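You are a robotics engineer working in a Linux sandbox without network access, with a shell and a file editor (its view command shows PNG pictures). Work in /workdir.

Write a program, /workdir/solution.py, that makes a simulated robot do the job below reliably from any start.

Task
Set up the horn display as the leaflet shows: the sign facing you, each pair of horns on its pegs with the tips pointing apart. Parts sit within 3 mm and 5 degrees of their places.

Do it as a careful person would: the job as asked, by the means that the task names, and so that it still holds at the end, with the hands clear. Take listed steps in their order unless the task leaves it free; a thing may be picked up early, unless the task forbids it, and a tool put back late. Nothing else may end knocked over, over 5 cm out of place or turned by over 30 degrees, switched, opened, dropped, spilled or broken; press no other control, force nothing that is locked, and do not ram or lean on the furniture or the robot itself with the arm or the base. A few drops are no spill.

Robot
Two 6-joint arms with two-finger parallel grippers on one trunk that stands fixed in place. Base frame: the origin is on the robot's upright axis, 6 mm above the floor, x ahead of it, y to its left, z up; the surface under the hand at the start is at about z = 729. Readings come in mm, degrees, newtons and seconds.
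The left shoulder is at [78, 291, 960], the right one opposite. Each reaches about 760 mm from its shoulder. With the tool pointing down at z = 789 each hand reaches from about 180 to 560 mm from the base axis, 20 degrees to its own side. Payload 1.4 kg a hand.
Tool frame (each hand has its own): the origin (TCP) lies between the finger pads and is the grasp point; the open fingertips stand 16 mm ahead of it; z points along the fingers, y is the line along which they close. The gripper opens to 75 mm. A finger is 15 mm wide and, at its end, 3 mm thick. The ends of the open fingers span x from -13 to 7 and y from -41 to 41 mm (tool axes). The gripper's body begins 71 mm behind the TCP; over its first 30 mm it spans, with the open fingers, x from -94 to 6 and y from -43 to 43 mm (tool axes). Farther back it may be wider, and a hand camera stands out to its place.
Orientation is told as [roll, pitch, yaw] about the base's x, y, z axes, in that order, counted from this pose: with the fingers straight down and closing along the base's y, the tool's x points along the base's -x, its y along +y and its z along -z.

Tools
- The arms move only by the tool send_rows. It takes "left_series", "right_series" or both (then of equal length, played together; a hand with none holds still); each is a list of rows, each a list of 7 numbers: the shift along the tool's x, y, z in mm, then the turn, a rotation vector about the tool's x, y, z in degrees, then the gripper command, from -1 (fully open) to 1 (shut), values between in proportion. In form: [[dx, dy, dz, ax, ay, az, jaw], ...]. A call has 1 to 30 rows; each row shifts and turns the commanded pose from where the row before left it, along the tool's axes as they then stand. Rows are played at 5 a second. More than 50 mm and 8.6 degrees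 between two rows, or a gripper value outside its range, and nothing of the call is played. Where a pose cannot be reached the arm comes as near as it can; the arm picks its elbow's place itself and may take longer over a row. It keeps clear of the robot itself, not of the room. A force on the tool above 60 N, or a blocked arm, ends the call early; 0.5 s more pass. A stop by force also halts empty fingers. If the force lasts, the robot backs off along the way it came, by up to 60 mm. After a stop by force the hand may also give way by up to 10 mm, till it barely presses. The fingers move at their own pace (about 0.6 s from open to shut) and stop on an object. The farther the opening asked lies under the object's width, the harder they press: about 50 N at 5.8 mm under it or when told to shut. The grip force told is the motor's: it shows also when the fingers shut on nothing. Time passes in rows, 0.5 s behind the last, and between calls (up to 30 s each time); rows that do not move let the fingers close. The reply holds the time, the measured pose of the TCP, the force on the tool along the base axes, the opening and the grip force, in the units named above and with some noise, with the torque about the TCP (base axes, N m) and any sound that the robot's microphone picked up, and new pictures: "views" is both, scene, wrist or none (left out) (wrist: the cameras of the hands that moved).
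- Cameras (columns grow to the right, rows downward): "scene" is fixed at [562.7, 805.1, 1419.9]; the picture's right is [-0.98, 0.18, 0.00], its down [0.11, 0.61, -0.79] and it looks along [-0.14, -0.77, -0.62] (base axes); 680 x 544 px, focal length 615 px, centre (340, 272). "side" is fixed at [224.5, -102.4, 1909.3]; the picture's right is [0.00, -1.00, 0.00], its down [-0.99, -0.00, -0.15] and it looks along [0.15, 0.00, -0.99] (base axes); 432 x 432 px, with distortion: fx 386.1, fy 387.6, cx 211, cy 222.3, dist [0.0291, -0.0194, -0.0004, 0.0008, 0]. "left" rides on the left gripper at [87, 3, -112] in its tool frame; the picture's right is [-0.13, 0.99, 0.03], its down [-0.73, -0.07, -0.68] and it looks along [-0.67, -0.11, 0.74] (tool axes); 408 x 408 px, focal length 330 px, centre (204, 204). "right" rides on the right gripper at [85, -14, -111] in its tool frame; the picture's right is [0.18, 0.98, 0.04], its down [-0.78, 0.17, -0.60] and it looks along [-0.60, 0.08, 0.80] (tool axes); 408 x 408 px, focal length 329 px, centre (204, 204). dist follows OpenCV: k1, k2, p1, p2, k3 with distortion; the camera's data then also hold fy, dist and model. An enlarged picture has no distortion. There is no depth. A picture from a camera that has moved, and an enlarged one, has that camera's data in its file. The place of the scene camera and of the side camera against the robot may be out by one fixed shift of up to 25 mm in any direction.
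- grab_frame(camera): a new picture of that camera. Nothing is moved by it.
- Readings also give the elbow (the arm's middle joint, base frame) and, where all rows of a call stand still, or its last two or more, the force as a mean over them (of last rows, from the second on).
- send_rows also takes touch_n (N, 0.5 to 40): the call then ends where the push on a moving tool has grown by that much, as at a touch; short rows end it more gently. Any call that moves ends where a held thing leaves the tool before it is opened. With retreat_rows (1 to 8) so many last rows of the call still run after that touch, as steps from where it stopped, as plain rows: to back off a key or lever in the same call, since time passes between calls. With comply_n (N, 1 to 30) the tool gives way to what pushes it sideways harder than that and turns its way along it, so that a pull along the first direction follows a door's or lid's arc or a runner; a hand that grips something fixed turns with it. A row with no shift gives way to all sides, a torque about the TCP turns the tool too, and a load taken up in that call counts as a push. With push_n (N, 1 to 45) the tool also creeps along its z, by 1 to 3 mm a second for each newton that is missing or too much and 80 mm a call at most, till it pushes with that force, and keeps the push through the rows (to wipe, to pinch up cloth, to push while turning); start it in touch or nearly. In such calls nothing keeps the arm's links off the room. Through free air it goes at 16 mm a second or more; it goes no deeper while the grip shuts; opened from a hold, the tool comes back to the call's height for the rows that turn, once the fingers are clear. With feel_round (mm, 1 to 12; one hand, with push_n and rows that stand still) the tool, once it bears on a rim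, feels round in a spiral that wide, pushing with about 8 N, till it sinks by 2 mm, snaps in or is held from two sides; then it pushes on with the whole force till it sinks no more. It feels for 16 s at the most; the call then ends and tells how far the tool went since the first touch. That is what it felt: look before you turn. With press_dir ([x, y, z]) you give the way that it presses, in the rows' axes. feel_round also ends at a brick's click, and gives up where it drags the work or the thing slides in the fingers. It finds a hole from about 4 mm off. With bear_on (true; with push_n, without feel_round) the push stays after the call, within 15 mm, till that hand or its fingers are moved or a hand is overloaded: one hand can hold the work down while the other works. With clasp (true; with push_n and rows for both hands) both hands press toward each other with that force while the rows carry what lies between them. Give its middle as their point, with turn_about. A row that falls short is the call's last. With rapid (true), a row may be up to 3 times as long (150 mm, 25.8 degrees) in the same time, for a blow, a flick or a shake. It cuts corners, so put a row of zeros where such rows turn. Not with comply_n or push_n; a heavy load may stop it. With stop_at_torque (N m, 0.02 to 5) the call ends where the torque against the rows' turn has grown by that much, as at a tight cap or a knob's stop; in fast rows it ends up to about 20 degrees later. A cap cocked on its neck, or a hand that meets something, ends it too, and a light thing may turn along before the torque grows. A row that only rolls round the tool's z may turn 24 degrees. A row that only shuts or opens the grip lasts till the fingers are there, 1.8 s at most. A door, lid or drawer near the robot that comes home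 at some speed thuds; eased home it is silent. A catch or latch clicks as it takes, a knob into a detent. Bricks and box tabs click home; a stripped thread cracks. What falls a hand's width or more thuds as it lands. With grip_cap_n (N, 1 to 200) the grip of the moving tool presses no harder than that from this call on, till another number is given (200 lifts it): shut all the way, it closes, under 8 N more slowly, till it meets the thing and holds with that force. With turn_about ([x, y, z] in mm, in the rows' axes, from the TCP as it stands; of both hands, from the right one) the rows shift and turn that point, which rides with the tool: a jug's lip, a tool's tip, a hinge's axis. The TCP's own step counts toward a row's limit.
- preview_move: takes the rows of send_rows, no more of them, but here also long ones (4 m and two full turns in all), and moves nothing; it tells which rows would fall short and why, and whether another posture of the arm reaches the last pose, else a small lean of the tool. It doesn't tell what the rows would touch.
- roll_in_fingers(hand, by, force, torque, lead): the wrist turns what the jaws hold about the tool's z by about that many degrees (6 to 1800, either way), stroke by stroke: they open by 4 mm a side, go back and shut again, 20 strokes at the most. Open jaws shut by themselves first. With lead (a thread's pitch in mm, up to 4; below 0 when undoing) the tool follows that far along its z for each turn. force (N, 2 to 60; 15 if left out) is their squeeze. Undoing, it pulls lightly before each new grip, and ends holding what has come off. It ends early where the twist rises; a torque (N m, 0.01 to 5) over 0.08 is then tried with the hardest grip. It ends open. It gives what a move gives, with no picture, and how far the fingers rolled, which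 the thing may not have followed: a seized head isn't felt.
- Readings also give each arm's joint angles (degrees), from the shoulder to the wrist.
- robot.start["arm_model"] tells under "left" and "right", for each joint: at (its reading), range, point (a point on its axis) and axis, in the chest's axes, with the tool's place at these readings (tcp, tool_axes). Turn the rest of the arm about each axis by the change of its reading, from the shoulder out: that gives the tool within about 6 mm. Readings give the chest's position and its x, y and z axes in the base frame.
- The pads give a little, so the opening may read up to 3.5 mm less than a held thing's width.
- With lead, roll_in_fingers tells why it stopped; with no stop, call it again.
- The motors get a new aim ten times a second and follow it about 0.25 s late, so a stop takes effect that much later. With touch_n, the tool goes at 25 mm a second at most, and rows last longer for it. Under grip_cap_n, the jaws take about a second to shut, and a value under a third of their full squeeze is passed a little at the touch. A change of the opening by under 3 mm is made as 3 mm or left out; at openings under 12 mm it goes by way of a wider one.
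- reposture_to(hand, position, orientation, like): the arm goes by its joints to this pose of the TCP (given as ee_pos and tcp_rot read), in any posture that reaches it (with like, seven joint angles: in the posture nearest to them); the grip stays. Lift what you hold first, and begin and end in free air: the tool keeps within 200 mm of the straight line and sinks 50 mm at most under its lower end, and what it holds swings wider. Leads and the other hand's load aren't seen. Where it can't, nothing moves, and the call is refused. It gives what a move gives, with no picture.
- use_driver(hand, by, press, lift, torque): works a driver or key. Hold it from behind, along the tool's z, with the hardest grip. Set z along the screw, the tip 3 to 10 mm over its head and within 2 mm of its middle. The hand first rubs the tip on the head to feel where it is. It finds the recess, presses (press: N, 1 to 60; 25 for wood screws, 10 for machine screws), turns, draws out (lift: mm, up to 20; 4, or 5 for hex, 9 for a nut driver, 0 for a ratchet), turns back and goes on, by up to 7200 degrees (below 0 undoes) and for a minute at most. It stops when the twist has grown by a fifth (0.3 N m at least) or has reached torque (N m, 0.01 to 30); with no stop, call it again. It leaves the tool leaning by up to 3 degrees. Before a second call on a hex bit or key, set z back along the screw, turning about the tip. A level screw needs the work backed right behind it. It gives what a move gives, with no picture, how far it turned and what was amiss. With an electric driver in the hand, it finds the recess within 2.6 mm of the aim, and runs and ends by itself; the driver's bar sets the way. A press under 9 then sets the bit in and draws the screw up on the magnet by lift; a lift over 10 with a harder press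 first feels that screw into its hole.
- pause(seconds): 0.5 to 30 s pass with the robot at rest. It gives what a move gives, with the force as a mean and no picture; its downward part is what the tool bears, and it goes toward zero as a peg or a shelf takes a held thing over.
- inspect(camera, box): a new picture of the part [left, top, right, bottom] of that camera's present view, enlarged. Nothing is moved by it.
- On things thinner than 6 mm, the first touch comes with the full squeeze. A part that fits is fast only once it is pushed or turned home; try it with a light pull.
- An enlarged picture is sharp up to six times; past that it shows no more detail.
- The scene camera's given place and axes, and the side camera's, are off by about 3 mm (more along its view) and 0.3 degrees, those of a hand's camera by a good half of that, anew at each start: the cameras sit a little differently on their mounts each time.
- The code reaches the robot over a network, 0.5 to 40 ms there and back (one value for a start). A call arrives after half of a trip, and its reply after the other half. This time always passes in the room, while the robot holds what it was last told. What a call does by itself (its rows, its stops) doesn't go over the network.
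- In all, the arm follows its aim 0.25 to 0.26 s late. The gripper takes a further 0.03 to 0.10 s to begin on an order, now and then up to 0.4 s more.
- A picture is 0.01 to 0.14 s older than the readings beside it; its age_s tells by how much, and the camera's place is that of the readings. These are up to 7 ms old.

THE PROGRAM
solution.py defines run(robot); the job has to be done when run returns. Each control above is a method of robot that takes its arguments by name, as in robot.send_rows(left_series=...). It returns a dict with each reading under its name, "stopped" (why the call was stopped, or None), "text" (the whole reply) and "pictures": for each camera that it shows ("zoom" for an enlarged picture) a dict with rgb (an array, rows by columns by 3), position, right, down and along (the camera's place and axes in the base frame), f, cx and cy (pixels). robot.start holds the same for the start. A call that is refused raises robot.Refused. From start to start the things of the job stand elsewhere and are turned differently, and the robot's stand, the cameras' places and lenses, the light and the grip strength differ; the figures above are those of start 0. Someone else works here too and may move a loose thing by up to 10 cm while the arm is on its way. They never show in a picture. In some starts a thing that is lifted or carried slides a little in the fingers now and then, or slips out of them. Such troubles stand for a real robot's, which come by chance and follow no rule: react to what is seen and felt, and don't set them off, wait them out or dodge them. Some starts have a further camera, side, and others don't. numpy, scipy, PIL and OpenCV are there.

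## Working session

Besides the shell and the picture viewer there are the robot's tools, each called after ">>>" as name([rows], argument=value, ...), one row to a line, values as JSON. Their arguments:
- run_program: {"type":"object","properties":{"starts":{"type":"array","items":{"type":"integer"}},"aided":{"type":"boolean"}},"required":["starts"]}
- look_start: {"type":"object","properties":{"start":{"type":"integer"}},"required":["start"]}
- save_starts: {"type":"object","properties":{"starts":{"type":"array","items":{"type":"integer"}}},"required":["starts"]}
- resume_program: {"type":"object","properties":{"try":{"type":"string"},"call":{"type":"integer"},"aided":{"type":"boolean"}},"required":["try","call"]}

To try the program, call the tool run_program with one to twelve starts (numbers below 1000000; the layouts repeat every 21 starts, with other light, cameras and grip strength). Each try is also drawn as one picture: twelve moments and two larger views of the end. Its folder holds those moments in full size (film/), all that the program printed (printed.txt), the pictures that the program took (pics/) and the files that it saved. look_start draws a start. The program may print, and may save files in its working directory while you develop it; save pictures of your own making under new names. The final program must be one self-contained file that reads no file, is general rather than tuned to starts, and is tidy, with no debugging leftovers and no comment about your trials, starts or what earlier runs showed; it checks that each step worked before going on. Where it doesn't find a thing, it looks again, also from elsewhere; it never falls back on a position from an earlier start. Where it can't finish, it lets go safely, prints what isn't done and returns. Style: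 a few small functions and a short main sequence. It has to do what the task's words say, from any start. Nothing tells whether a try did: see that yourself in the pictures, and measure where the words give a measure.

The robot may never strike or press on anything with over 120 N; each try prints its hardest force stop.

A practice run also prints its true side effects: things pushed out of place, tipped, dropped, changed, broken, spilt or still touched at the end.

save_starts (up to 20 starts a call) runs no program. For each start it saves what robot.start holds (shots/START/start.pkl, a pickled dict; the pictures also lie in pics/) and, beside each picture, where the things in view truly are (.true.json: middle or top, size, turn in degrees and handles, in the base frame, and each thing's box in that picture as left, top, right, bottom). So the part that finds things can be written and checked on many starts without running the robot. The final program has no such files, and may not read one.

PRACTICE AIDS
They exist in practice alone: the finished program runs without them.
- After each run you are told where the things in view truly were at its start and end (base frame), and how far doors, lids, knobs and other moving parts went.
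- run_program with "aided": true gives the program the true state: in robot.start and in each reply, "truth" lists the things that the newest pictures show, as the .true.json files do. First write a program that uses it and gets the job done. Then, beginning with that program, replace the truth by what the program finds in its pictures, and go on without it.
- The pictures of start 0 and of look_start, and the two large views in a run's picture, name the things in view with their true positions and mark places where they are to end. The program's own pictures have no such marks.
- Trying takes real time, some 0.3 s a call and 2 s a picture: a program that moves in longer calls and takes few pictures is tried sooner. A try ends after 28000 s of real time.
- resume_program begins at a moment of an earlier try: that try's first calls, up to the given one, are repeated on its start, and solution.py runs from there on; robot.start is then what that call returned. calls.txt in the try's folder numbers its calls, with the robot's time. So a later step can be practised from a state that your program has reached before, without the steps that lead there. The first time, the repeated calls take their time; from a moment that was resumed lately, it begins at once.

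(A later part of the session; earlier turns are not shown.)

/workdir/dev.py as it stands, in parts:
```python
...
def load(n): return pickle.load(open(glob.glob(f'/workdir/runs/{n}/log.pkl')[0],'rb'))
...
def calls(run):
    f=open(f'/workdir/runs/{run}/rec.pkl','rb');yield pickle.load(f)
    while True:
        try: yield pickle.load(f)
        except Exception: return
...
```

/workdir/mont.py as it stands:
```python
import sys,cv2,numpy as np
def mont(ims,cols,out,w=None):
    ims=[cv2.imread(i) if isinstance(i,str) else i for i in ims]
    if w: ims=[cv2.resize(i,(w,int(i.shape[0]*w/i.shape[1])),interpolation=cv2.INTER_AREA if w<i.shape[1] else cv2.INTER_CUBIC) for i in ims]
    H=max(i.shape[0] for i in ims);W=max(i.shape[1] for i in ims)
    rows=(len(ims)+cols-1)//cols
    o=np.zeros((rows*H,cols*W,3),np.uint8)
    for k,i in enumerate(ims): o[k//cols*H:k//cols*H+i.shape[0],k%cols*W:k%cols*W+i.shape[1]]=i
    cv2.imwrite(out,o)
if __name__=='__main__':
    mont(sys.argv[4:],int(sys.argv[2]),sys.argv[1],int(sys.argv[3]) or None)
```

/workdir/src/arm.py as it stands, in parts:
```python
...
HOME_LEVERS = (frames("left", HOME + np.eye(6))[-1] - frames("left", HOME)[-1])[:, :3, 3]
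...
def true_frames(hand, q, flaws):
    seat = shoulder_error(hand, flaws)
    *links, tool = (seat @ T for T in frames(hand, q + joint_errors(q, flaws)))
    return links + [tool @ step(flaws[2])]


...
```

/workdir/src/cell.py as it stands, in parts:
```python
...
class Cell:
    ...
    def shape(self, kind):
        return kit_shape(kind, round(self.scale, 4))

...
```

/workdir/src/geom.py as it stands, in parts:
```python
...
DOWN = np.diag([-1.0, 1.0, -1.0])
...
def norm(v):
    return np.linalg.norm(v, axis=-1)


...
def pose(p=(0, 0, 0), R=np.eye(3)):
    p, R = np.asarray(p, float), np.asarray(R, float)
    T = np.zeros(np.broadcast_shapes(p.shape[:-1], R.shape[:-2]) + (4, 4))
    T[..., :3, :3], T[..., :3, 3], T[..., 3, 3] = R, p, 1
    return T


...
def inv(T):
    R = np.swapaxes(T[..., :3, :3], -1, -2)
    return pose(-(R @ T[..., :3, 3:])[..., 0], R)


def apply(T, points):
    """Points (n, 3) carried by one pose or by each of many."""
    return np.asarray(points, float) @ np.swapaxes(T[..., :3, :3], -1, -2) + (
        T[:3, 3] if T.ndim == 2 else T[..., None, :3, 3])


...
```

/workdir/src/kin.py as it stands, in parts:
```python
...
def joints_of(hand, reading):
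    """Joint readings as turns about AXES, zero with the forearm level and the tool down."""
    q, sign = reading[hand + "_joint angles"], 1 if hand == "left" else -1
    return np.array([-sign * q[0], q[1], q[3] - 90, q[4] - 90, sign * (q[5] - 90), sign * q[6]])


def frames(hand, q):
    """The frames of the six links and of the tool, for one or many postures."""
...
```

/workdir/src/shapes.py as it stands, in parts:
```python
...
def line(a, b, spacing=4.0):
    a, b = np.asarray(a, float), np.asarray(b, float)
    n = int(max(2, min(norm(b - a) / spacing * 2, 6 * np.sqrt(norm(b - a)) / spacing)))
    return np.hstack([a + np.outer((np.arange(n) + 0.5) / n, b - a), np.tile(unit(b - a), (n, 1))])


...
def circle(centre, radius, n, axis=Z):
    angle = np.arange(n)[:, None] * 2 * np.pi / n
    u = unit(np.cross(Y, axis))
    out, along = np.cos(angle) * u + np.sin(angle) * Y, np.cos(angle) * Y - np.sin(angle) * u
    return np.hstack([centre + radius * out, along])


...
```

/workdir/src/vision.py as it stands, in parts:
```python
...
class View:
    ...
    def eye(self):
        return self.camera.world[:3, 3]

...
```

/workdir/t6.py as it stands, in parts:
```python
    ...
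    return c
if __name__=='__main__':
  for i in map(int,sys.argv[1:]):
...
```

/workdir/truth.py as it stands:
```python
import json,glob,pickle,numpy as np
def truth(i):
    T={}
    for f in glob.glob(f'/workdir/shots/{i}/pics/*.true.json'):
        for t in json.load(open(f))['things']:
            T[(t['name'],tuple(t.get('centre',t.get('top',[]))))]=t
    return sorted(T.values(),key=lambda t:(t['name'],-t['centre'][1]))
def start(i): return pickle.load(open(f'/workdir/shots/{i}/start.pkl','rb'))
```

View /workdir/tmp/m.png

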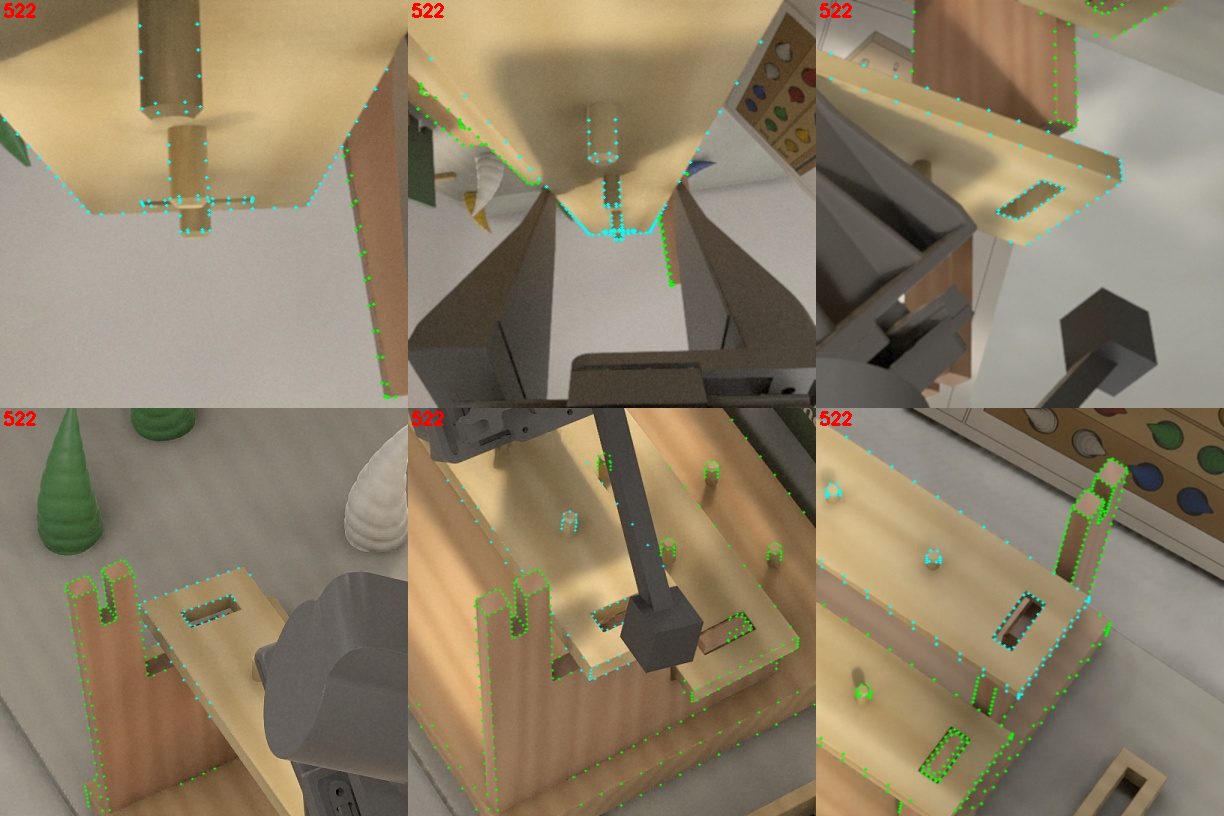

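```bash
cd /workdir && grep -n -A14 "^def calls" dev.py; cat src/cell.py | sed -n 1,75p; cat > tmp/a.py <<'EOF'
import pickle,numpy as np
np.set_printoptions(precision=1,suppress=True,linewidth=200)
f=open('runs/024_start35/rec.pkl','rb');pickle.load(f)
for n in range(1,524):
    name,k,d=pickle.load(f)
    if n in(495,496,497,498,503,504,505,515,516,517,523):
        print(n,name,k.get('camera'),d.get('time_s'),d.get('left_ee_pos'),d.get('left_joint angles'),[ (np.array(p['position'])) for p in d['pictures'].values()], len(k.get('left_series',[])))
EOF
python - < tmp/a.py
```

```text
19:def calls(run):
20-    f=open(f'/workdir/runs/{run}/rec.pkl','rb');yield pickle.load(f)
21-    while True:
22-        try: yield pickle.load(f)
23-        except Exception: return
24-class Replay:
25-    replay=True
26-    class Refused(Exception): pass
27-    def __init__(s,run,upto=1e9): s.it=calls(run);s.start=s.last=next(s.it);s.n=0;s.upto=upto;s.truth=s.start.get('truth')
28-    def __getattr__(s,name):
29-        if name[0]=='_': raise AttributeError(name)
30-        def call(**k):
31-            c=next(s.it,None)
32-            if c is None or s.n>=s.upto: raise End()
33-            if c[0]!=name: print('DIVERGED',s.n,name,c[0]);raise End()

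# ---------------------------------------------------------------- the workplace
class Cell:
    """The robot and all that is known about its surroundings."""

    def __init__(self, robot):
        self.robot, self.random = robot, np.random.default_rng(1)
        self.arms = [Arm(robot, hand) for hand in SHOULDER]
        self.cameras = {name: camera_pose(picture) for name, picture in robot.start["pictures"].items()
                        if name not in SHOULDER}
        stand = Shape([box((-300, 171), (-445, 445), (770, 870)), box((-300, 122), (-400, 400), (0, 912)),
                       box((-160, 45), (-70, 70), (0, 2000))])
        self.fixtures = [Frame(np.eye(4), stand)]
        self.unknown = [Frame(np.eye(4), Shape([box((0, 1200), (-1200, 1200), (0, 925)),
                                                box((640, 1200), (-1200, 1200), (0, 1010))]))]
        self.things, self.mounted, self.base, self.mat, self.scale = [], [], None, None, 1.0
        self.bare_spots, self.mishaps, self.last_grips = np.zeros((0, 3)), [], {}

    def other(self, arm):
        return self.arms[arm is self.arms[0]]

    def nearer_arm(self, point):
        return min(self.arms, key=lambda arm: norm(point - SHOULDER[arm.hand]))

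    def shape(self, kind):
        return kit_shape(kind, round(self.scale, 4))

    def grounded(self, points):
        """The points let down onto the bench, the mat, the base or a mounted shelf."""
        spots = points.reshape(-1, 3) * [1, 1, 0] + (self.mat.world[2, 3] - MAT_THICK * self.scale) * Z
        for top in [self.mat] + [thing for thing in self.mounted if thing.kind in ("base", "shelf")]:
            spots[top.shape.distance(apply(inv(top.world), spots) * [1, 1, 0] - Z) < 0, 2] = top.world[2, 3]
        return spots.reshape(points.shape)

    def others(self, thing):
        return [other for other in self.things if other is not thing]

    def obstacles(self, thing=None):
        return self.others(thing) + self.fixtures + self.unknown

    def blank_view(self, source):
        """What an arm's camera, or a fixed one of this name, would now have before it."""
        fixed = source in self.cameras
        camera = Frame(self.cameras[source]) if fixed else Frame(source.mount, parent=source.tool)
        return View(self.robot.start["pictures"][source if fixed else source.hand], camera,
                    [part for arm in self.arms for part in arm.parts() if arm is not source or part.shape is not CAMERA_BODY])

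    def view(self, source, points=None):
        """A new picture, enlarged round the points if there are any."""
        fixed, window = source in self.cameras, self.blank_view(source).window(points)
        picture = self.robot.inspect(camera=source if fixed else source.hand, box=window)["pictures"]["zoom"]
        if not fixed:
            source.sense(camera_pose(picture) @ inv(source.told_mount))
        blank = self.blank_view(source)
        return View(picture, blank.camera, blank.screens)


class Router:
    """Finds a way between two postures that keeps the arm and its load clear of everything."""

    LEVERS = np.array([9, 9, 7, 5, 4, 4])

    def __init__(self, cell, arm, goal):
        self.arm, self.random, self.ends, self.daring = arm, cell.random, np.array([arm.posture, goal]), 0.0
        self.obstacles = cell.obstacles(arm.held) + cell.other(arm).parts()
        self.end_balls = arm.balls(self.ends, arm.opening, arm.held)
        self.end_gaps = arm.gaps(self.ends, self.end_balls, self.obstacles)
        if self.end_gaps[1].min() < -6:
            raise Trouble("there is no room for the arm")

    def leg(self, a, b):
        """Closely spaced postures from a to b, their gaps, and how many in a row are wide enough."""
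        postures = np.linspace(a, b, int(norm((b - a) * self.LEVERS) / 14) + 3)
        balls = self.arm.balls(postures, self.arm.opening, self.arm.held)
        gaps = self.arm.gaps(postures, balls, self.obstacles)
495 send_rows None 505.0 [587.0, 18.6, 879.7] [20.9, 67.2, 0.0, 29.3, 58.0, 51.1, -61.4] [] 1
496 send_rows None 507.5 [587.9, 19.7, 871.4] [20.8, 67.2, 0.0, 31.0, 56.4, 51.2, -61.4] [] 10
497 inspect left None None None [array([586.7, 155.1, 894.1])] 0
498 inspect left None None None [array([586.7, 155.1, 894.1])] 0
503 send_rows None 509.5 [588.7, 19.3, 876.2] [20.9, 68.0, 0.0, 28.4, 58.1, 51.3, -61.4] [] 1
504 send_rows None 510.2 [589.6, 19.2, 877.5] [20.8, 70.3, 0.0, 23.6, 60.9, 51.0, -61.4] [] 1
505 inspect left None None None [array([588.3, 154.4, 899.9])] 0
515 send_rows None 515.0 [587.4, 19.4, 877.7] [20.8, 67.9, 0.0, 28.3, 58.5, 51.0, -61.2] [] 1
516 send_rows None 517.5 [584.6, 20.0, 872.4] [20.8, 65.8, 0.0, 33.7, 55.3, 50.9, -61.2] [] 10
517 inspect left None None None [array([583.4, 155.6, 894.6])] 0
523 send_rows None 519.5 [583.5, 19.8, 874.5] [20.9, 64.8, 0.0, 35.2, 54.6, 51.0, -61.1] [] 2
```

```bash
cd /workdir && cat > tmp/a.py <<'EOF'
import pickle,numpy as np
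np.set_printoptions(precision=1,suppress=True,linewidth=200)
f=open('runs/024_start35/rec.pkl','rb');pickle.load(f)
for n in range(1,545):
    name,k,d=pickle.load(f)
    if n>476 and name=='send_rows':
        t=[t for t in d.get('truth') or [] if 'shelf' in t['name']]
        t=max(t,key=lambda t:t['centre'][2]) if t else None
        print(n,d.get('left_ee_pos'),d.get('left_joint angles')[1:5],t and np.array(t['centre'])-d['left_ee_pos'],d['left_ft_force'],len(k.get('left_series',[])))
EOF
python - < tmp/a.py
```

```text
477 [577.0, 25.9, 890.5] [62.8, 0.0, 34.8, 58.1] [ -2.  -18.9  -8.5] [-2.8, 1.0, -0.7] 2
484 [582.2, 22.3, 885.3] [65.5, 0.0, 30.9, 58.9] [ -0.2 -18.3 -10.3] [-1.9, 1.0, -1.0] 3
485 [586.9, 19.9, 879.6] [69.5, 0.0, 24.4, 61.5] [  1.1 -17.9 -14.6] [1.6, -1.6, -1.3] 3
486 [587.6, 19.4, 873.6] [71.8, 0.0, 21.2, 62.8] [  2.4 -17.4 -14.6] [-2.7, 0.2, -1.2] 3
493 [588.9, 19.0, 876.5] [68.7, 0.0, 27.1, 58.9] [  1.1 -17.  -13.5] [2.1, 0.1, -0.8] 2
494 [588.0, 19.5, 878.6] [68.0, 0.0, 28.0, 58.6] [  1.  -17.5 -12.6] [1.0, -1.2, -1.7] 1
495 [587.0, 18.6, 879.7] [67.2, 0.0, 29.3, 58.0] [  1.  -16.6 -12.7] [2.1, -0.6, -1.4] 1
496 [587.9, 19.7, 871.4] [67.2, 0.0, 31.0, 56.4] [  0.1 -17.7 -10.4] [-1.7, -0.5, -0.8] 10
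503 [588.7, 19.3, 876.2] [68.0, 0.0, 28.4, 58.1] [  0.3 -18.3 -12.2] [-1.3, 0.6, -0.3] 1
504 [589.6, 19.2, 877.5] [70.3, 0.0, 23.6, 60.9] [  1.4 -18.2 -14.5] [-1.4, 0.3, -2.1] 1
511 [587.6, 19.3, 875.5] [69.3, 0.0, 26.0, 59.9] [  1.4 -17.3 -14.5] [2.1, -0.1, -0.4] 1
512 [589.0, 19.5, 881.0] [69.6, 0.0, 24.2, 60.9] [  2.  -18.5 -14. ] [-1.0, 0.5, 0.1] 1
513 [588.8, 18.8, 880.4] [69.7, 0.0, 24.1, 60.9] [  2.2 -17.8 -13.4] [0.7, -0.7, -0.9] 1
514 [588.1, 20.2, 876.6] [69.4, 0.0, 25.5, 60.2] [  0.9 -18.2 -14.6] [2.7, -1.5, -0.8] 1
515 [587.4, 19.4, 877.7] [67.9, 0.0, 28.3, 58.5] [  1.6 -17.4 -12.7] [2.1, 0.2, -0.9] 1
516 [584.6, 20.0, 872.4] [65.8, 0.0, 33.7, 55.3] [ -1.6 -18.   -9.4] [1.8, 0.2, -1.0] 10
523 [583.5, 19.8, 874.5] [64.8, 0.0, 35.2, 54.6] [ -1.5 -17.8  -9.5] [1.8, 0.8, -0.4] 2
524 [589.6, 19.2, 879.3] [69.8, 0.0, 24.3, 60.6] [  1.4 -18.2 -14.3] [-1.1, 0.4, -0.3] 3
531 [588.6, 18.8, 878.6] [72.4, 0.0, 19.0, 63.9] [  3.4 -17.8 -14.6] [-1.7, 1.1, -0.8] 1
532 [588.6, 19.7, 877.4] [68.9, 0.0, 26.6, 59.3] [  1.4 -17.7 -13.4] [-3.0, 1.4, -0.4] 1
533 [588.1, 20.2, 876.9] [68.5, 0.0, 27.5, 58.9] [  0.9 -18.2 -12.9] [1.6, -0.7, 0.1] 1
534 [587.9, 19.3, 878.6] [70.1, 0.0, 23.7, 61.3] [  3.1 -16.3 -15.6] [1.5, -0.7, -1.1] 1
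535 [587.4, 19.6, 874.9] [67.9, 0.0, 28.9, 58.1] [  0.6 -16.6 -11.9] [-1.0, -0.1, -1.0] 10
536 [588.3, 19.2, 872.2] [68.3, 0.0, 28.8, 57.8] [  0.7 -18.2 -12.2] [2.2, -0.8, -1.5] 30
543 [589.3, 18.2, 881.8] [69.3, 0.0, 24.7, 60.4] [  1.7 -18.2 -14.8] [2.0, -1.1, -1.1] 3
544 [588.4, 18.9, 878.7] [70.3, 0.0, 23.2, 61.5] [  2.6 -17.9 -14.7] [-2.4, 1.0, 0.3] 1
```

```bash
cd /workdir && cat src/kin.py src/geom.py | grep -v '^$' | head -110; sed -n 1,18p dev.py
```

```text
# ---------------------------------------------------------------- kinematics
SHOULDER = {"left": np.array([60.0, 300.0, 960.0]), "right": np.array([60.0, -300.0, 960.0])}
LINKS = np.array([[0, 0, 0], [20, 0, 0], [0, 0, 264], [245, 0, 60], [0, 0, -74], [0, 0, 0.0]])
FLANGE = pose([-44, 0, -166.3], DOWN)
AXES = (2, 1, 1, 1, 0, 2)
LOW = np.array([-148, -88, -70, -178, -88, -118.0])
HIGH = np.array([148, 118, 85, -2, 88, 118.0])
def joints_of(hand, reading):
    """Joint readings as turns about AXES, zero with the forearm level and the tool down."""
    q, sign = reading[hand + "_joint angles"], 1 if hand == "left" else -1
    return np.array([-sign * q[0], q[1], q[3] - 90, q[4] - 90, sign * (q[5] - 90), sign * q[6]])
def frames(hand, q):
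    """The frames of the six links and of the tool, for one or many postures."""
    q = np.radians(q)
    T, out = pose(SHOULDER[hand]), []
    for j, axis in enumerate(AXES):
        a, b = (axis + 1) % 3, (axis + 2) % 3
        J = np.broadcast_to(pose(LINKS[j]), q.shape[:-1] + (4, 4)).copy()
        J[..., a, a] = J[..., b, b] = np.cos(q[..., j])
        J[..., b, a] = np.sin(q[..., j])
        J[..., a, b] = -J[..., b, a]
        T = T @ J
        out.append(T)
    return out + [T @ FLANGE]
def solve_arm(hand, T):
    """Joint angles for tool poses, and by how many mm the arm could still stretch."""
    F = T @ inv(FLANGE)
    w = F[..., :3, 3] - SHOULDER[hand]
    q1 = np.arctan2(w[..., 1], w[..., 0])
    out = np.stack([np.cos(q1), np.sin(q1), 0 * q1], -1)
    across = np.stack([-np.sin(q1), np.cos(q1), 0 * q1], -1)
    up = F[..., :3, 2]
    side = np.einsum("...i,...ij->...j", across, F[..., :3, :3])
    pitch = np.arctan2((up * out).sum(-1), up[..., 2])
    q5, q6 = -np.arcsin(np.clip(side[..., 2], -1, 1)), np.arctan2(side[..., 0], side[..., 1])
    r = np.hypot(w[..., 0], w[..., 1]) - LINKS[1, 0] - LINKS[4, 2] * np.sin(pitch)
    h = w[..., 2] - LINKS[4, 2] * np.cos(pitch)
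    upper, fore, d = norm(LINKS[2]), norm(LINKS[3]), np.hypot(r, h)
    bend = np.arccos(np.clip((d * d - upper ** 2 - fore ** 2) / (2 * upper * fore), -1, 1))
    q2 = np.arctan2(r, h) - np.arctan2(fore * np.sin(bend), upper + fore * np.cos(bend))
    q3 = bend - np.arctan2(LINKS[3, 0], LINKS[3, 2])
    q = np.degrees(np.stack([q1, q2, q3, pitch - q2 - q3, q5, q6], -1))
    return q, upper + fore - d
# ---------------------------------------------------------------- geometry
X, Y, Z = np.eye(3)
DOWN = np.diag([-1.0, 1.0, -1.0])
def unit(v):
    v = np.asarray(v, float)
    return v / np.maximum(np.linalg.norm(v, axis=-1, keepdims=True), 1e-12)
def norm(v):
    return np.linalg.norm(v, axis=-1)
def rot(vector):
    """Rotation matrix (or matrices) of a rotation vector in degrees."""
    return Rotation.from_rotvec(np.asarray(vector, float), degrees=True).as_matrix()
def rotvec(R):
    return Rotation.from_matrix(R[..., :3, :3]).as_rotvec(degrees=True)
def pose(p=(0, 0, 0), R=np.eye(3)):
    p, R = np.asarray(p, float), np.asarray(R, float)
    T = np.zeros(np.broadcast_shapes(p.shape[:-1], R.shape[:-2]) + (4, 4))
    T[..., :3, :3], T[..., :3, 3], T[..., 3, 3] = R, p, 1
    return T
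def turn(vector):
    return pose(R=rot(vector))
def inv(T):
    R = np.swapaxes(T[..., :3, :3], -1, -2)
    return pose(-(R @ T[..., :3, 3:])[..., 0], R)
def apply(T, points):
    """Points (n, 3) carried by one pose or by each of many."""
    return np.asarray(points, float) @ np.swapaxes(T[..., :3, :3], -1, -2) + (
        T[:3, 3] if T.ndim == 2 else T[..., None, :3, 3])
def step(v):
    """The pose of a shift (mm) and a turn (degrees) given as six numbers."""
    return pose(v[..., :3], rot(v[..., 3:]))
def offset(A, B):
    """The six numbers that lead from pose A to pose B, in A's axes."""
    D = inv(A) @ B
    return np.concatenate([D[..., :3, 3], rotvec(D)], -1)
def between(A, B, t):
    return A @ step(np.multiply.outer(t, offset(A, B)))
def heading(T):
    return np.degrees(np.arctan2(T[..., 1, 0], T[..., 0, 0]))
def wrap(angle):
    return (angle + 180) % 360 - 180
import os
os.environ['OPENBLAS_NUM_THREADS']='1'
import pickle,json,glob,time,sys
for _f in 'head geom kin shapes vision hand arm cell calib survey plan watch act main'.split():
    if os.path.exists(f'/workdir/src/{_f}.py'): exec(compile(open(f'/workdir/src/{_f}.py').read(),f'/workdir/src/{_f}.py','exec'))
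exec(open('/workdir/explib.py').read())
from mont import mont
from truth import truth,start
cv2.setNumThreads(1)
def load(n): return pickle.load(open(glob.glob(f'/workdir/runs/{n}/log.pkl')[0],'rb'))
def bgr(p): return np.ascontiguousarray(p['rgb'][...,::-1])
def draw(v,things,scene=(),k=1,g=1):
    im=cv2.resize((255*(v.rgb[...,::-1]/255)**g).astype('u1'),None,fx=k,fy=k,interpolation=cv2.INTER_CUBIC)
    for t in things:
        W=t.world;P=apply(W,t.shape.outline(apply(inv(W),v.eye))[:,:3]);P=P[v.sees(P,scene if t in scene else [t,*scene],t)]
        for u in (v.project(P)+.5)*k-.5: cv2.circle(im,tuple(np.round(u*16).astype(int)),16,(255,255,0),-1,cv2.LINE_AA,4)
    return im
class End(BaseException): pass
```

```bash
cd /workdir && cat > held.py <<'EOF'
# extract (posture, true centre) of held parts from aided runs -> tmp/held.pkl
from dev import *
out={}
for d in sorted(glob.glob('runs/02[1-9]_start*')+glob.glob('runs/03*_start*')):
    run=d.split('/')[1]
    if not os.path.exists(d+'/rec.pkl') or not glob.glob(d+'/state*.pkl'): continue
    st=pickle.load(open(glob.glob(d+'/state*.pkl')[0],'rb'))
    iv={'left':[[]],'right':[[]]}
    it=calls(run);next(it)
    for n,(name,k,r) in enumerate(it,1):
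        if name!='send_rows' or isinstance(r,str) or not r.get('truth'): continue
        for h in iv:
            if h+'_series' not in k: continue
            if k[h+'_series'][-1][6]>0.99 and r[h+'_grip_width']>3:
                S=pose(r[h+'_ee_pos'],Rotation.from_euler('xyz',r[h+'_tcp_rot'],degrees=True).as_matrix()@DOWN)
                iv[h][-1].append((n,joints_of(h,r),S,[(t['name'],t['centre']) for t in r['truth']],r[h+'_ft_force']))
            elif iv[h][-1]: iv[h].append([])
    for i,h in enumerate(iv):
        G=[]
        for g in iv[h]:
            if len(g)<6: continue
            best=None
            for nm in {t[0] for e in g for t in e[3]}:
                rows=[]
                for n,q,S,ts,F in g:
                    c=[np.array(t[1]) for t in ts if t[0]==nm]
                    if not c: continue
                    c=min(c,key=lambda c:norm(c-S[:3,3]));T=S@inv(frames(h,q)[-1])@true_frames(h,q,st['arms'][i][0])[-1]
                    rows.append(np.r_[n,q,c,apply(inv(T),c),(S@inv(frames(h,q)[-1])@np.r_[c,1])[:3]-c,norm(np.array(F))])
                rows=np.array(rows);ok=(norm(rows[:,10:13]-np.median(rows[:,10:13],0))<12)&(norm(rows[:,10:13])<170)
                if best is None or ok.sum()>len(best[1]): best=(nm,rows[ok])
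            if len(best[1])>5 and np.ptp(best[1][:,7:10],axis=0).max()>40: G.append(best)
        out[run,h]=(st['arms'][i][0],G)
    print(run,[(len(out[run,h][1]),sum(len(g[1]) for g in out[run,h][1])) for h in iv],flush=True)
pickle.dump(out,open('tmp/held.pkl','wb'))
EOF
python held.py 2>&1 | tail -30
```

```text
021_start14 [(10, 231), (10, 227)]
021_start2 [(1, 7), (5, 205)]
021_start7 [(6, 213), (1, 12)]
023_start21 [(9, 120), (16, 228)]
023_start23 [(4, 61), (14, 278)]
023_start27 [(11, 162), (15, 297)]
023_start28 [(1, 14), (0, 0)]
023_start29 [(1, 17), (3, 38)]
023_start31 [(14, 392), (10, 148)]
023_start32 [(1, 6), (6, 93)]
023_start34 [(2, 24), (4, 120)]
023_start35 [(0, 0), (0, 0)]
024_start28 [(5, 70), (1, 20)]
024_start35 [(4, 139), (3, 24)]
024_start42 [(1, 17), (6, 89)]
024_start43 [(2, 127), (8, 105)]
024_start48 [(1, 11), (7, 75)]
024_start50 [(0, 0), (6, 119)]
024_start52 [(5, 88), (4, 38)]
024_start53 [(1, 6), (5, 71)]
024_start55 [(1, 6), (5, 111)]
```

```bash
cd /workdir && cat > t30.py <<'EOF'
from dev import *
np.set_printoptions(precision=1,suppress=True,linewidth=200)
D=pickle.load(open('tmp/held.pkl','rb'))
def resid(h,flaws,G,tf=true_frames):
    R=[]
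    for nm,g in G:
        q=g[:,1:7];T=tf(h,q,flaws)[-1];c=g[:,7:10]-g[:,13:16]
        loc=np.einsum('nji,nj->ni',T[:,:3,:3],c-T[:,:3,3]);bend=q[:,2]+76.24
        ref=np.median(loc,0)
        e=np.einsum('nij,nj->ni',T[:,:3,:3],loc-ref)
        a=np.radians(q[:,0]);lean=np.radians(q[:,1]+.49*bend)
        o=e[:,0]*np.cos(a)+e[:,1]*np.sin(a)
        R.append(np.c_[bend,o*np.sin(lean)+e[:,2]*np.cos(lean),-o*np.cos(lean)+e[:,2]*np.sin(lean),e[:,1]*np.cos(a)-e[:,0]*np.sin(a),g[:,16]])
    return R
def plot(keys,fn,name='tmp/m.png'):
    tiles=[]
    for k in keys:
        R=fn(k);im=np.full((330,300,3),255,'u1')
        for j in range(3): cv2.line(im,(0,65+105*j),(300,65+105*j),(200,200,200))
        for b in range(0,100,20): cv2.line(im,(3*b,0),(3*b,330),(230,230,230))
        for i,r in enumerate(R):
            col=tuple(int(x) for x in cv2.cvtColor(np.uint8([[[i*47%180,255,200]]]),cv2.COLOR_HSV2BGR)[0,0])
            for p in r:
                for j in range(3): cv2.circle(im,(int(3*p[0]),int(65+105*j-8*np.clip(p[1+j],-6.3,6.3))),2,col,-1)
        cv2.putText(im,k[0]+k[1][0],(3,12),0,.45,(0,0,0),1);tiles.append(im)
    tiles+=[tiles[0]*0]*(-len(tiles)%4)
    cv2.imwrite(name,np.vstack([np.hstack(tiles[i:i+4]) for i in range(0,len(tiles),4)]))
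KEYS=sorted([k for k in D if D[k][1]],key=lambda k:-sum((g[:,3]+76.24<30).sum() for _,g in D[k][1]))[:12]
if __name__=='__main__':
    plot(KEYS,lambda k:resid(k[1],*D[k]))
    for k in KEYS: print(k,D[k][0][0],-D[k][0][0]@HOME_LEVERS)
EOF
python t30.py
```

```text
('023_start31', 'left') [-1.3 -0.1 -1.1  2.1  2.5 -0.8] [ 4.1 -2.2 -6. ]
('024_start35', 'left') [ 0.  -0.3  0.9 -2.1 -0.1  1.4] [-4.4  1.1  3.9]
('021_start7', 'left') [-0.1 -0.4 -0.5  1.6 -0.6  1.8] [ 4.2  3.5 -4.6]
('024_start43', 'left') [ 0.5  0.2  1.2 -3.5 -0.5  2.5] [-9.1  1.1  8. ]
('023_start27', 'right') [ 0.6 -0.9 -0.2  2.3 -1.3 -3.4] [ 8.8 -1.5 -6.4]
('023_start21', 'right') [ 0.6 -0.4  0.9 -2.1  0.9  1. ] [-4.7 -4.3  3.1]
('021_start14', 'left') [ 0.3  0.2  0.2 -1.7 -0.2  1.2] [-6.1  0.   3.2]
('024_start42', 'right') [ 0.1  0.5 -0.3 -1.8  0.8  1.1] [-9.1 -1.9  2.5]
('023_start32', 'right') [ 0.1 -0.3  0.6 -0.   0.4 -0.2] [ 2.4 -1.4  1. ]
('024_start52', 'left') [-0.6 -0.7 -0.5  1.6  2.7 -0.7] [ 4.7 -5.7 -5.8]
('023_start21', 'left') [-0.2 -0.2 -0.9  3.6  1.8 -1.3] [11.2 -5.2 -6.8]
('024_start43', 'right') [ 1.  -0.1 -0.2  2.  -0.9 -0.9] [ 7.4 -2.4 -2.7]
```

View /workdir/tmp/m.png

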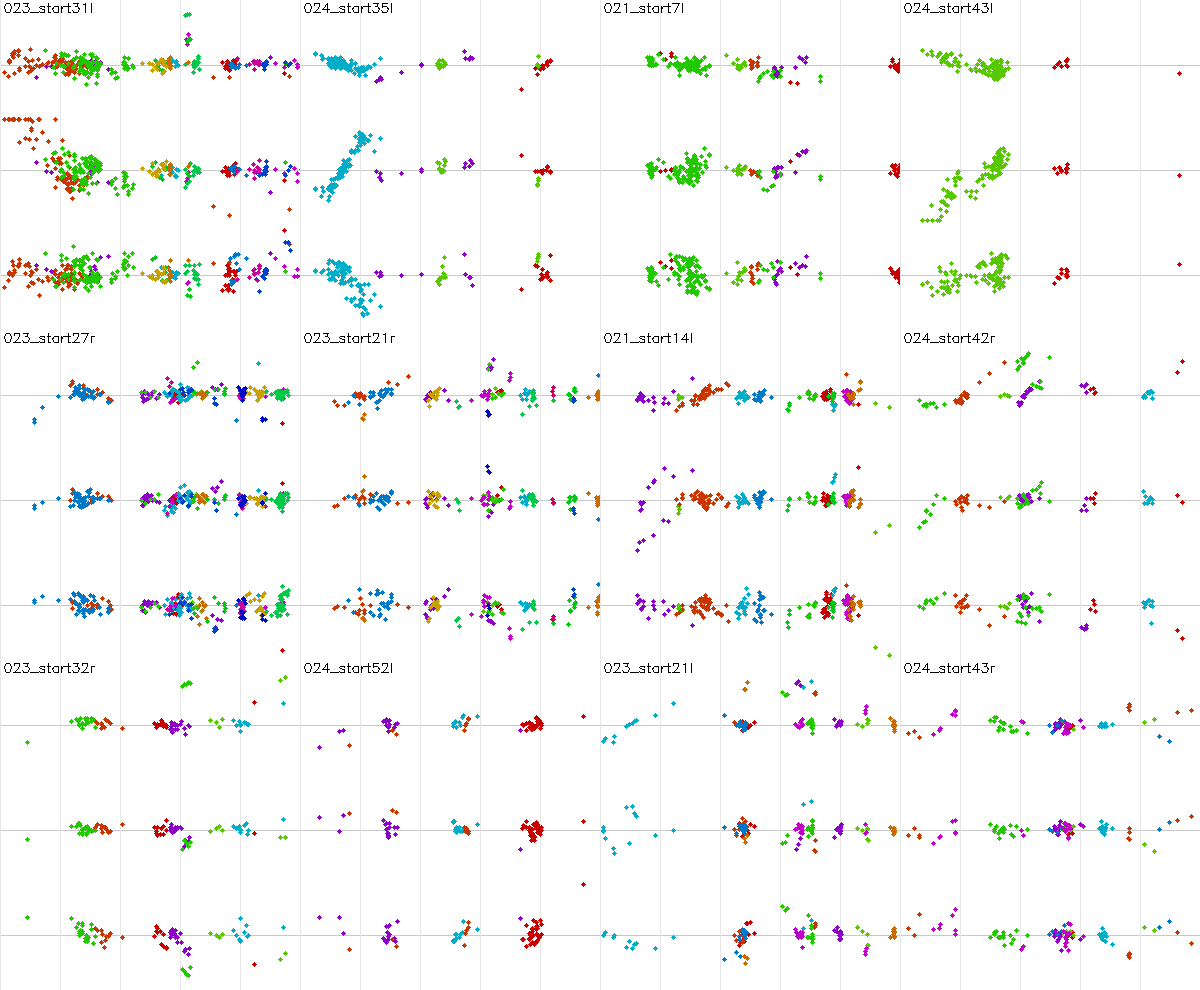

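```bash
cd /workdir && cat > t31.py <<'EOF'
from t30 import *
import dev
from scipy.optimize import least_squares
# baseline: plain Cartesian shift
def tf0(h,q,fl):
    old=dev.shifting;dev.shifting=lambda q,s:0*q
    T=dev.true_frames(h,q,fl);dev.shifting=old
    return [pose(-fl[0]@HOME_LEVERS)@T[-1]]
knots=np.array([0,8,12,16,20,24,28,32,36,42,50,60,80,140])
for sg in (1,-1):
  A=[];B=[]
  for k,(fl,G) in D.items():
    s=-fl[0]@HOME_LEVERS
    for (nm,g),r in zip(G,resid(k[1],fl,G,tf0)):
        q=g[:,1:7];a=np.radians(q[:,0]);lean=np.radians(q[:,1]+.49*r[:,0])
        rad=(s[0]*np.cos(a)+s[1]*np.sin(a))*np.sin(lean)+s[2]*np.cos(lean)
        if rad.mean()*sg<2: continue
        H=np.column_stack([np.interp(r[:,0],knots,e) for e in np.eye(len(knots))[:-2]])*rad[:,None]
        A.append(H-H.mean(0));B.append(r[:,1:4]-r[:,1:4].mean(0))
  A=np.vstack(A);B=np.vstack(B)
  np.set_printoptions(precision=2)
  print(knots[:-2])
  for j in range(3):
    x=least_squares(lambda x:A@x-B[:,j],np.zeros(A.shape[1]),jac=lambda x:A,loss='soft_l1').x;print(sg,j,x,B[:,j].std().round(2),(A@x-B[:,j]).std().round(2))
g=np.vstack([g for fl,G in D.values() for _,g in G]);b=g[:,3]+76.24
for lo in (0,10,20,30,40,60): m=(b>lo)&(b<lo+10);print(lo,m.sum(),g[m,13:16].mean(0),g[m,13:16].std(0))
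EOF
python t31.py
```

```text
[ 0  8 12 16 20 24 28 32 36 42 50 60]
1 0 [-1.43 -1.26 -1.13 -0.74 -0.74 -0.6  -0.46 -0.34 -0.29 -0.09 -0.06  0.06] 1.25 0.98
1 1 [ 0.08  0.38  0.25  0.45 -0.42  0.02  0.11  0.15  0.07  0.01  0.03  0.06] 1.37 1.33
1 2 [ 0.09  0.57  0.03  0.27  0.05  0.18  0.08 -0.01 -0.06  0.01 -0.01  0.07] 1.15 1.14
[ 0  8 12 16 20 24 28 32 36 42 50 60]
-1 0 [-1.43 -0.39 -0.37 -0.33 -0.1  -0.06  0.03  0.18  0.21 -0.06 -0.08 -0.02] 1.02 0.81
-1 1 [ 2.42  0.45  0.77  0.24 -0.08  0.22  0.02 -0.08 -0.06  0.03  0.    0.09] 1.21 0.99
-1 2 [-0.45  0.05 -0.11  0.18  0.2   0.14  0.11  0.02 -0.02  0.19  0.11  0.01] 1.19 1.16
0 57 [-0.01 -0.03  0.03] [0.24 0.28 0.29]
10 199 [-0.01 -0.02  0.02] [0.22 0.3  0.39]
20 336 [-0.01 -0.02 -0.01] [0.22 0.32 0.36]
30 413 [-0.01 -0.01 -0.02] [0.23 0.3  0.35]
40 493 [ 0.01 -0.01 -0.02] [0.24 0.29 0.34]
60 452 [ 0.    0.02 -0.02] [0.25 0.29 0.32]
```

```bash
cd /workdir && cat > tmp/a.py <<'EOF'
from t30 import *
np.set_printoptions(precision=2)
for k in KEYS[:7]:
    fl,G=D[k];R=resid(k[1],fl,G)
    for (nm,g),r in zip(G,R):
        if len(g)<45: continue
        q=g[:,1:7];m=(norm(g[:,7:10]-np.median(g[:,7:10],0))<25)
        A=np.c_[np.ones(len(q)),q-q[m].mean(0)][m]
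        print(k,nm,m.sum(),q[m].mean(0).round(0),'sd',q[m].std(0).round(1))
        for j in (2,3):
            x=np.linalg.lstsq(A[:,[0,3]],r[m,j],rcond=None)[0];y=np.linalg.solve(A.T@A+np.eye(7),A.T@r[m,j])
            print('    ',r[m,j].std().round(2),x[1].round(2),(A[:,[0,3]]@x-r[m,j]).std().round(2),y[1:],(A@y-r[m,j]).std().round(2))
EOF
python - < tmp/a.py
```

```text
('023_start31', 'left') stall sign 94 [  5.  68. -59. -32. -65. 104.] sd [0.4 3.5 8.  6.  2.2 1.4]
     4.95 -0.57 2.0 [ 2.48  2.06  0.79 -0.23  2.55 -0.77] 1.08
     0.86 -0.03 0.83 [-0.99 -0.26  0.27  0.65 -0.31  0.22] 0.7
('023_start31', 'left') stall sign 105 [  4.  59. -46. -53. -80. -57.] sd [0.4 3.1 6.5 6.9 1.  2.6]
     1.31 -0.11 1.12 [-0.05  0.29  0.31  0.36 -0.05  0.42] 0.94
     1.23 0.03 1.21 [-1.59 -0.11 -0.14 -0.15 -0.13 -0.16] 1.0
('024_start35', 'left') peg shelf 91 [-21.  68. -61. -32. -39. -61.] sd [0.2 2.1 4.3 2.8 0.4 0.2]
     2.33 0.51 0.8 [ 0.34 -0.05  0.28 -0.33 -0.04 -0.42] 0.75
     1.78 -0.29 1.25 [-2.14 -0.2   0.03  0.59 -1.27  0.61] 0.93
('021_start7', 'left') stall sign 113 [ -5.  52. -49. -13.  -8. 104.] sd [0.4 3.  5.8 4.  0.9 0.8]
     0.97 0.02 0.96 [ 0.81  0.87  0.04 -0.58  0.95  0.4 ] 0.55
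     1.23 -0.04 1.2 [-0.96 -0.32  0.03  0.37 -0.74 -0.03] 1.03
('024_start43', 'left') stall sign 111 [ -11.   76.  -50. -132.  -81.   -2.] sd [0.2 3.8 7.9 5.7 0.5 7.4]
     2.34 0.27 0.99 [-0.27  1.43  0.88  0.19  0.05 -0.17] 0.85
     1.36 0.08 1.19 [-1.98 -0.6  -0.09 -0.   -0.24  0.17] 1.08
('023_start27', 'right') stall sign 46 [ -2.  56. -49. -38.  71.  69.] sd [0.4 2.7 4.9 3.5 0.5 0.5]
     0.55 0.03 0.52 [ 0.24 -0.02  0.17  0.22  0.24  0.12] 0.5
     0.83 -0.06 0.78 [-0.57  0.07  0.14  0.22 -0.1   0.2 ] 0.72
('021_start14', 'left') stall sign 45 [ -5.  61. -42. -72. -81. -42.] sd [0.2 2.2 3.4 3.2 0.5 1.7]
     0.52 -0.02 0.51 [ 0.12 -0.14 -0.09  0.04  0.17 -0.01] 0.47
     0.75 -0.02 0.75 [-0.72  0.24 -0.03 -0.24  0.   -0.37] 0.53
```

```bash
cd /workdir && sed -n 30,144p src/calib.py; sed -n 118,176p src/cell.py; grep -n -A28 "^def survey" src/survey.py
```

```text
def apparent_base(cell, view):
    """Where the base seems to be to a camera whose own pose is only roughly known."""
    base = cell.base
    stances, tiles = spun(pose(R=base.T[:3, :3]), range(-9, 10, 3)), tiling(base.T, (-60, 60), (-60, 60), 5)
    guesses = [base.T] + search([view], base.shape, stances, tiles, spread=8, most=3)
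    return best_fit([view], base.shape, guesses, (6, 6, 12, 3, 3, 2), cell.things[1:])[0]


class Sighting:
    """A hand camera's view with the arm's readings, and the directions in which it saw landmarks."""

    def __init__(self, cell, arm):
        self.view, self.arm = cell.view(arm), arm
        self.sensed, self.posture, self.marks = arm.sensed, arm.posture, {}

    def measure(self, cell, thing, guess):
        seen, view = Frame(guess, thing.shape), self.view
        others = [other for other in cell.things if other is not thing]
        share, count = fit([view], [seen], {seen: loose(3, 0.5)}, others, 12)[0]
        points = thing.shape.outline(apply(inv(seen.T), view.eye))[:, :3]
        self.marks.pop(thing, None)
        if share > 0.48 and count > 0.3 * len(points):
            points = points[view.sees(apply(seen.T, points), others)]
            points = points[np.linspace(0, len(points) - 1, 12).astype(int)]
            self.marks[thing] = points / cell.scale, unit(apply(inv(view.camera.world) @ seen.T, points))


def adjust(cell, sightings):
    """Find the arms' flaws, the things' poses and the kit's scale that best explain the sightings."""
    poses = np.array([thing.T for thing in cell.things])
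    data = [[np.array(column) for column in zip(*[(s.sensed, s.posture, cell.things.index(thing), *marks)
                                                  for s in sightings if s.arm is arm for thing, marks in s.marks.items()])]
            for arm in cell.arms]

    def unpack(x):
        moves = x[49:].reshape(-1, 4)
        moved = pose(poses[:, :3, 3] + 50 * moves[:, :3], rot(10 * moves[:, 3:] * Z) @ poses[:, :3, :3])
        return x[:48].reshape(2, 4, 6) * FLAW_SIZES, 1 + 0.04 * x[48], moved

    def misses(x):
        (flaws, scale, moved), found = unpack(x), [x]
        for arm, own, columns in zip(cell.arms, flaws, data):
            if columns:
                sensed, postures, which, landmarks, rays = columns
                seen = apply(inv(arm.corrected(sensed, postures, own) @ arm.mount) @ moved[which], landmarks * scale)
                miss = (seen - rays * norm(seen)[..., None]).reshape(len(seen), -1) / 1.2
                found.append((miss / (1 + norm(miss)[:, None] ** 2 / 9) ** 0.35).ravel())
        return np.concatenate(found)

    known = np.r_[np.ravel([arm.flaws / np.maximum(FLAW_SIZES, 1e-9) for arm in cell.arms]), (cell.scale - 1) / 0.04]
    flaws, cell.scale, moved = unpack(optimize.least_squares(misses, np.r_[known, np.zeros(4 * len(poses))], max_nfev=12, ftol=1e-3).x)
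    for thing, T in zip(cell.things, moved):
        thing.T, thing.shape = T, cell.shape(thing.kind)
    for arm, own in zip(cell.arms, flaws):
        arm.flaws = own
        arm.sense(arm.sensed)
    for s in sightings:
        s.view.camera.parent.T = s.arm.corrected(s.sensed, s.posture, s.arm.flaws)


def refine(cell, sightings):
    """Measure every known thing anew in every sighting, and adjust to that."""
    for sighting, thing in itertools.product(sightings, cell.things):
        sighting.measure(cell, thing, thing.T)
    adjust(cell, sightings)


def calibrate_mount(arm, pictures):
    """Where the hand's camera truly sits, from the edges of the open fingers."""
    camera = Frame(arm.told_mount)
    fit([View(picture, camera) for picture in pictures], [Frame(np.eye(4), hand_shape(FULL_OPEN))],
        {camera: (2, 2, 3, 0.2, 0.2, 0.2)})
    arm.mount = camera.T


def calibrate_fixed_camera(cell, name):
    """Where a fixed camera truly is among the known things; it is given up if they can't be made out."""
    views = [cell.view(name, thing.corners) for thing in cell.things[:6]]
    pivot = Frame(cell.base.T)
    camera = Frame(inv(apparent_base(cell, cell.view(name, cell.base.middle + 250 * SPHERE))) @ cell.cameras[name], parent=pivot)
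    for view in views:
        view.camera = camera
    for sigma in (loose(4, 1), loose(1.5, 0.3)):
        marks = fit(views, cell.things, {pivot: sigma}, cell.things, 12)
    cell.cameras[name] = camera.world
    if marks.prod(1).sum() < 0.3 * marks[:, 1].sum() + 20:
        del cell.cameras[name]


def calibrate(cell):
    """Look at the base from many sides with each hand, and learn from that how the arms err."""
    sightings = []
    for arm in cell.arms:
        arm.set_jaw(FULL_OPEN)
        calibrate_mount(arm, [cell.robot.grab_frame(camera=arm.hand)["pictures"][arm.hand]])
        rest(cell, arm)
    find_base(cell)
    for arm in cell.arms:
        rest(cell, cell.other(arm))
        own = []
        for _ in range(12):
            points = apply(cell.base.T, cell.base.shape.edges[::8, :3] * [1, 1, 0] + Z)
            if sum(bool(s.marks) for s in own) < 8 and face(cell, arm, points, 340, [s.view for s in own]):
                own.append(Sighting(cell, arm))
                own[-1].measure(cell, cell.base, apparent_base(cell, own[-1].view))
                if len(own) % 3 == 0:
                    adjust(cell, sightings + own)
        if sum(bool(s.marks) for s in own) < 4:
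            raise Trouble(f"the {arm.hand} hand's camera could not make out the base")
        sightings += own
    adjust(cell, sightings)
    refine(cell, sightings)
    return sightings
    """Take the arm to a posture, or so many steps short of it, slowly where it is near things."""
    if abs(goal - arm.posture).max() > 0.7:
        postures, gaps = Router(cell, arm, goal).find()
        paces, end = np.clip(1.6 * ndimage.minimum_filter1d(gaps, 5), 14, 46), len(postures) - short
        if end > 1:
            arm.follow(postures[:end], paces[:end])


def rest(cell, arm, *coming):
    """Take the arm to its resting posture, swung outward if the other arm is in the way or is coming there."""
    other, swings = cell.other(arm), np.sign(SHOULDER[arm.hand][1]) * np.arange(0, 91, 15)
    postures = arm.rest + np.outer(swings, np.eye(6)[0])
    balls = other.balls(np.array([other.posture, *coming]), other.opening, other.held)
    travel(cell, arm, max(postures, key=lambda q: clearance(balls, arm.parts(q), 15).min()))
    if not arm.held and arm.jaw < FULL_OPEN:
        arm.set_jaw(FULL_OPEN)


def rest_both(cell):
    for arm in sorted(cell.arms, key=lambda arm: -norm(arm.posture - arm.rest)):
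        with contextlib.suppress(Trouble):
            rest(cell, arm)


def advance(cell, arm, T, short=0):
    """Take the tool to a pose; the other arm, unless it holds something, first makes room."""
    goal, other = arm.reach(T)[0], cell.other(arm)
    if not other.held:
        rest(cell, other, goal)
    travel(cell, arm, goal, short)


def face(cell, arm, points, distance, earlier=(), facing=Z):
    """Turn the arm's camera on the points, otherwise than in earlier views; tells whether it could."""
    centre, count, random = points.mean(0), 4000, cell.random
    R = rot(random.uniform(-70, 70, (count, 3)) * [1, 1, 0]) @ rot(np.outer(random.uniform(0, 360, count), Z)) @ DOWN
    stretch = 1 + 0.8 * random.random(count) ** 2
    aims = apply(arm.mount, np.outer(distance * stretch, unit([0, -0.2, 1])))
    T = pose(centre, R) @ pose(-aims)
    postures, room = arm.reach(T)
    cameras = T @ arm.mount
    sights, novelty = unit(cameras[:, :3, 3] - centre), np.full(count, 2.0)
    for view in earlier:
        novelty = np.minimum(novelty, np.minimum(2 * norm(sights - unit(view.eye - centre)), 1)
                             + np.minimum(norm(cameras[:, :3, 0] - view.camera.world[:3, 0]), 1))
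    merit = 0.5 * novelty + np.minimum(sights @ facing, 0.8) - 0.6 * stretch - norm(postures - arm.posture) / 900
    order = np.flatnonzero(room > 6)[np.argsort(-merit[room > 6])][:400]
    obstacles = cell.obstacles(arm.held) + cell.other(arm).parts()
    if len(order):
        balls = arm.balls(postures[order], arm.opening, arm.held)
        order = order[arm.gaps(postures[order], balls, obstacles).min(1) > 22][:30]
    view = cell.blank_view(arm)
    for i in order:
        tool = Frame(T[i], arm.tool.shape)
        view.camera.parent, view.screens = tool, [tool] + obstacles[-5:]
        merit[i] += view.sees(points, cell.things).mean()
    if len(order):
        travel(cell, arm, postures[order[merit[order].argmax()]])
    return len(order) > 0
266:def survey(cell):
267-    """Calibrate, find every part and read the leaflet; returns the colours of the six pairs."""
268-    sightings = calibrate(cell)
269-    furnish(cell)
270-    sightings += sweep(cell)
271-    for kind in ("shelf", "sign", "side"):
272-        if not find_parts(cell, sightings, kind):
273-            raise Trouble("the kit seems to be incomplete")
274-    refine(cell, sightings)
275-    refine(cell, sightings)
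276-    views = [s.view for s in sightings]
277-    fit(views, [cell.mat], {cell.mat: (6, 6, 0.3, 0, 0, 0.5)}, cell.things)
278-    leaflet = find_leaflet(cell, views)
279-    cell.things.append(leaflet)
280-    cell.unknown = [Frame(cell.base.T, Shape([box((-260, 600), (-700, 700), (-90, 55))]))]
281-    find_parts(cell, sightings, "horn")
282-    cell.unknown = [stand_under(thing, cell.mat.world[2, 3]) for thing in cell.things if thing.kind in ("shelf", "sign", "side")]
283-    for name in list(cell.cameras):
284-        calibrate_fixed_camera(cell, name)
285-    for sign in (thing for thing in cell.things if thing.kind == "sign"):
286-        turn_lettering(cell, views, sign)
287-    colour_horns(cell, [s.view for s in sightings])
288-    note_bare_spots(cell, views)
289-    for arm in cell.arms:
290-        arm.rest_toward(cell.base.middle)
291-    return read_leaflet(cell, views, leaflet)
```

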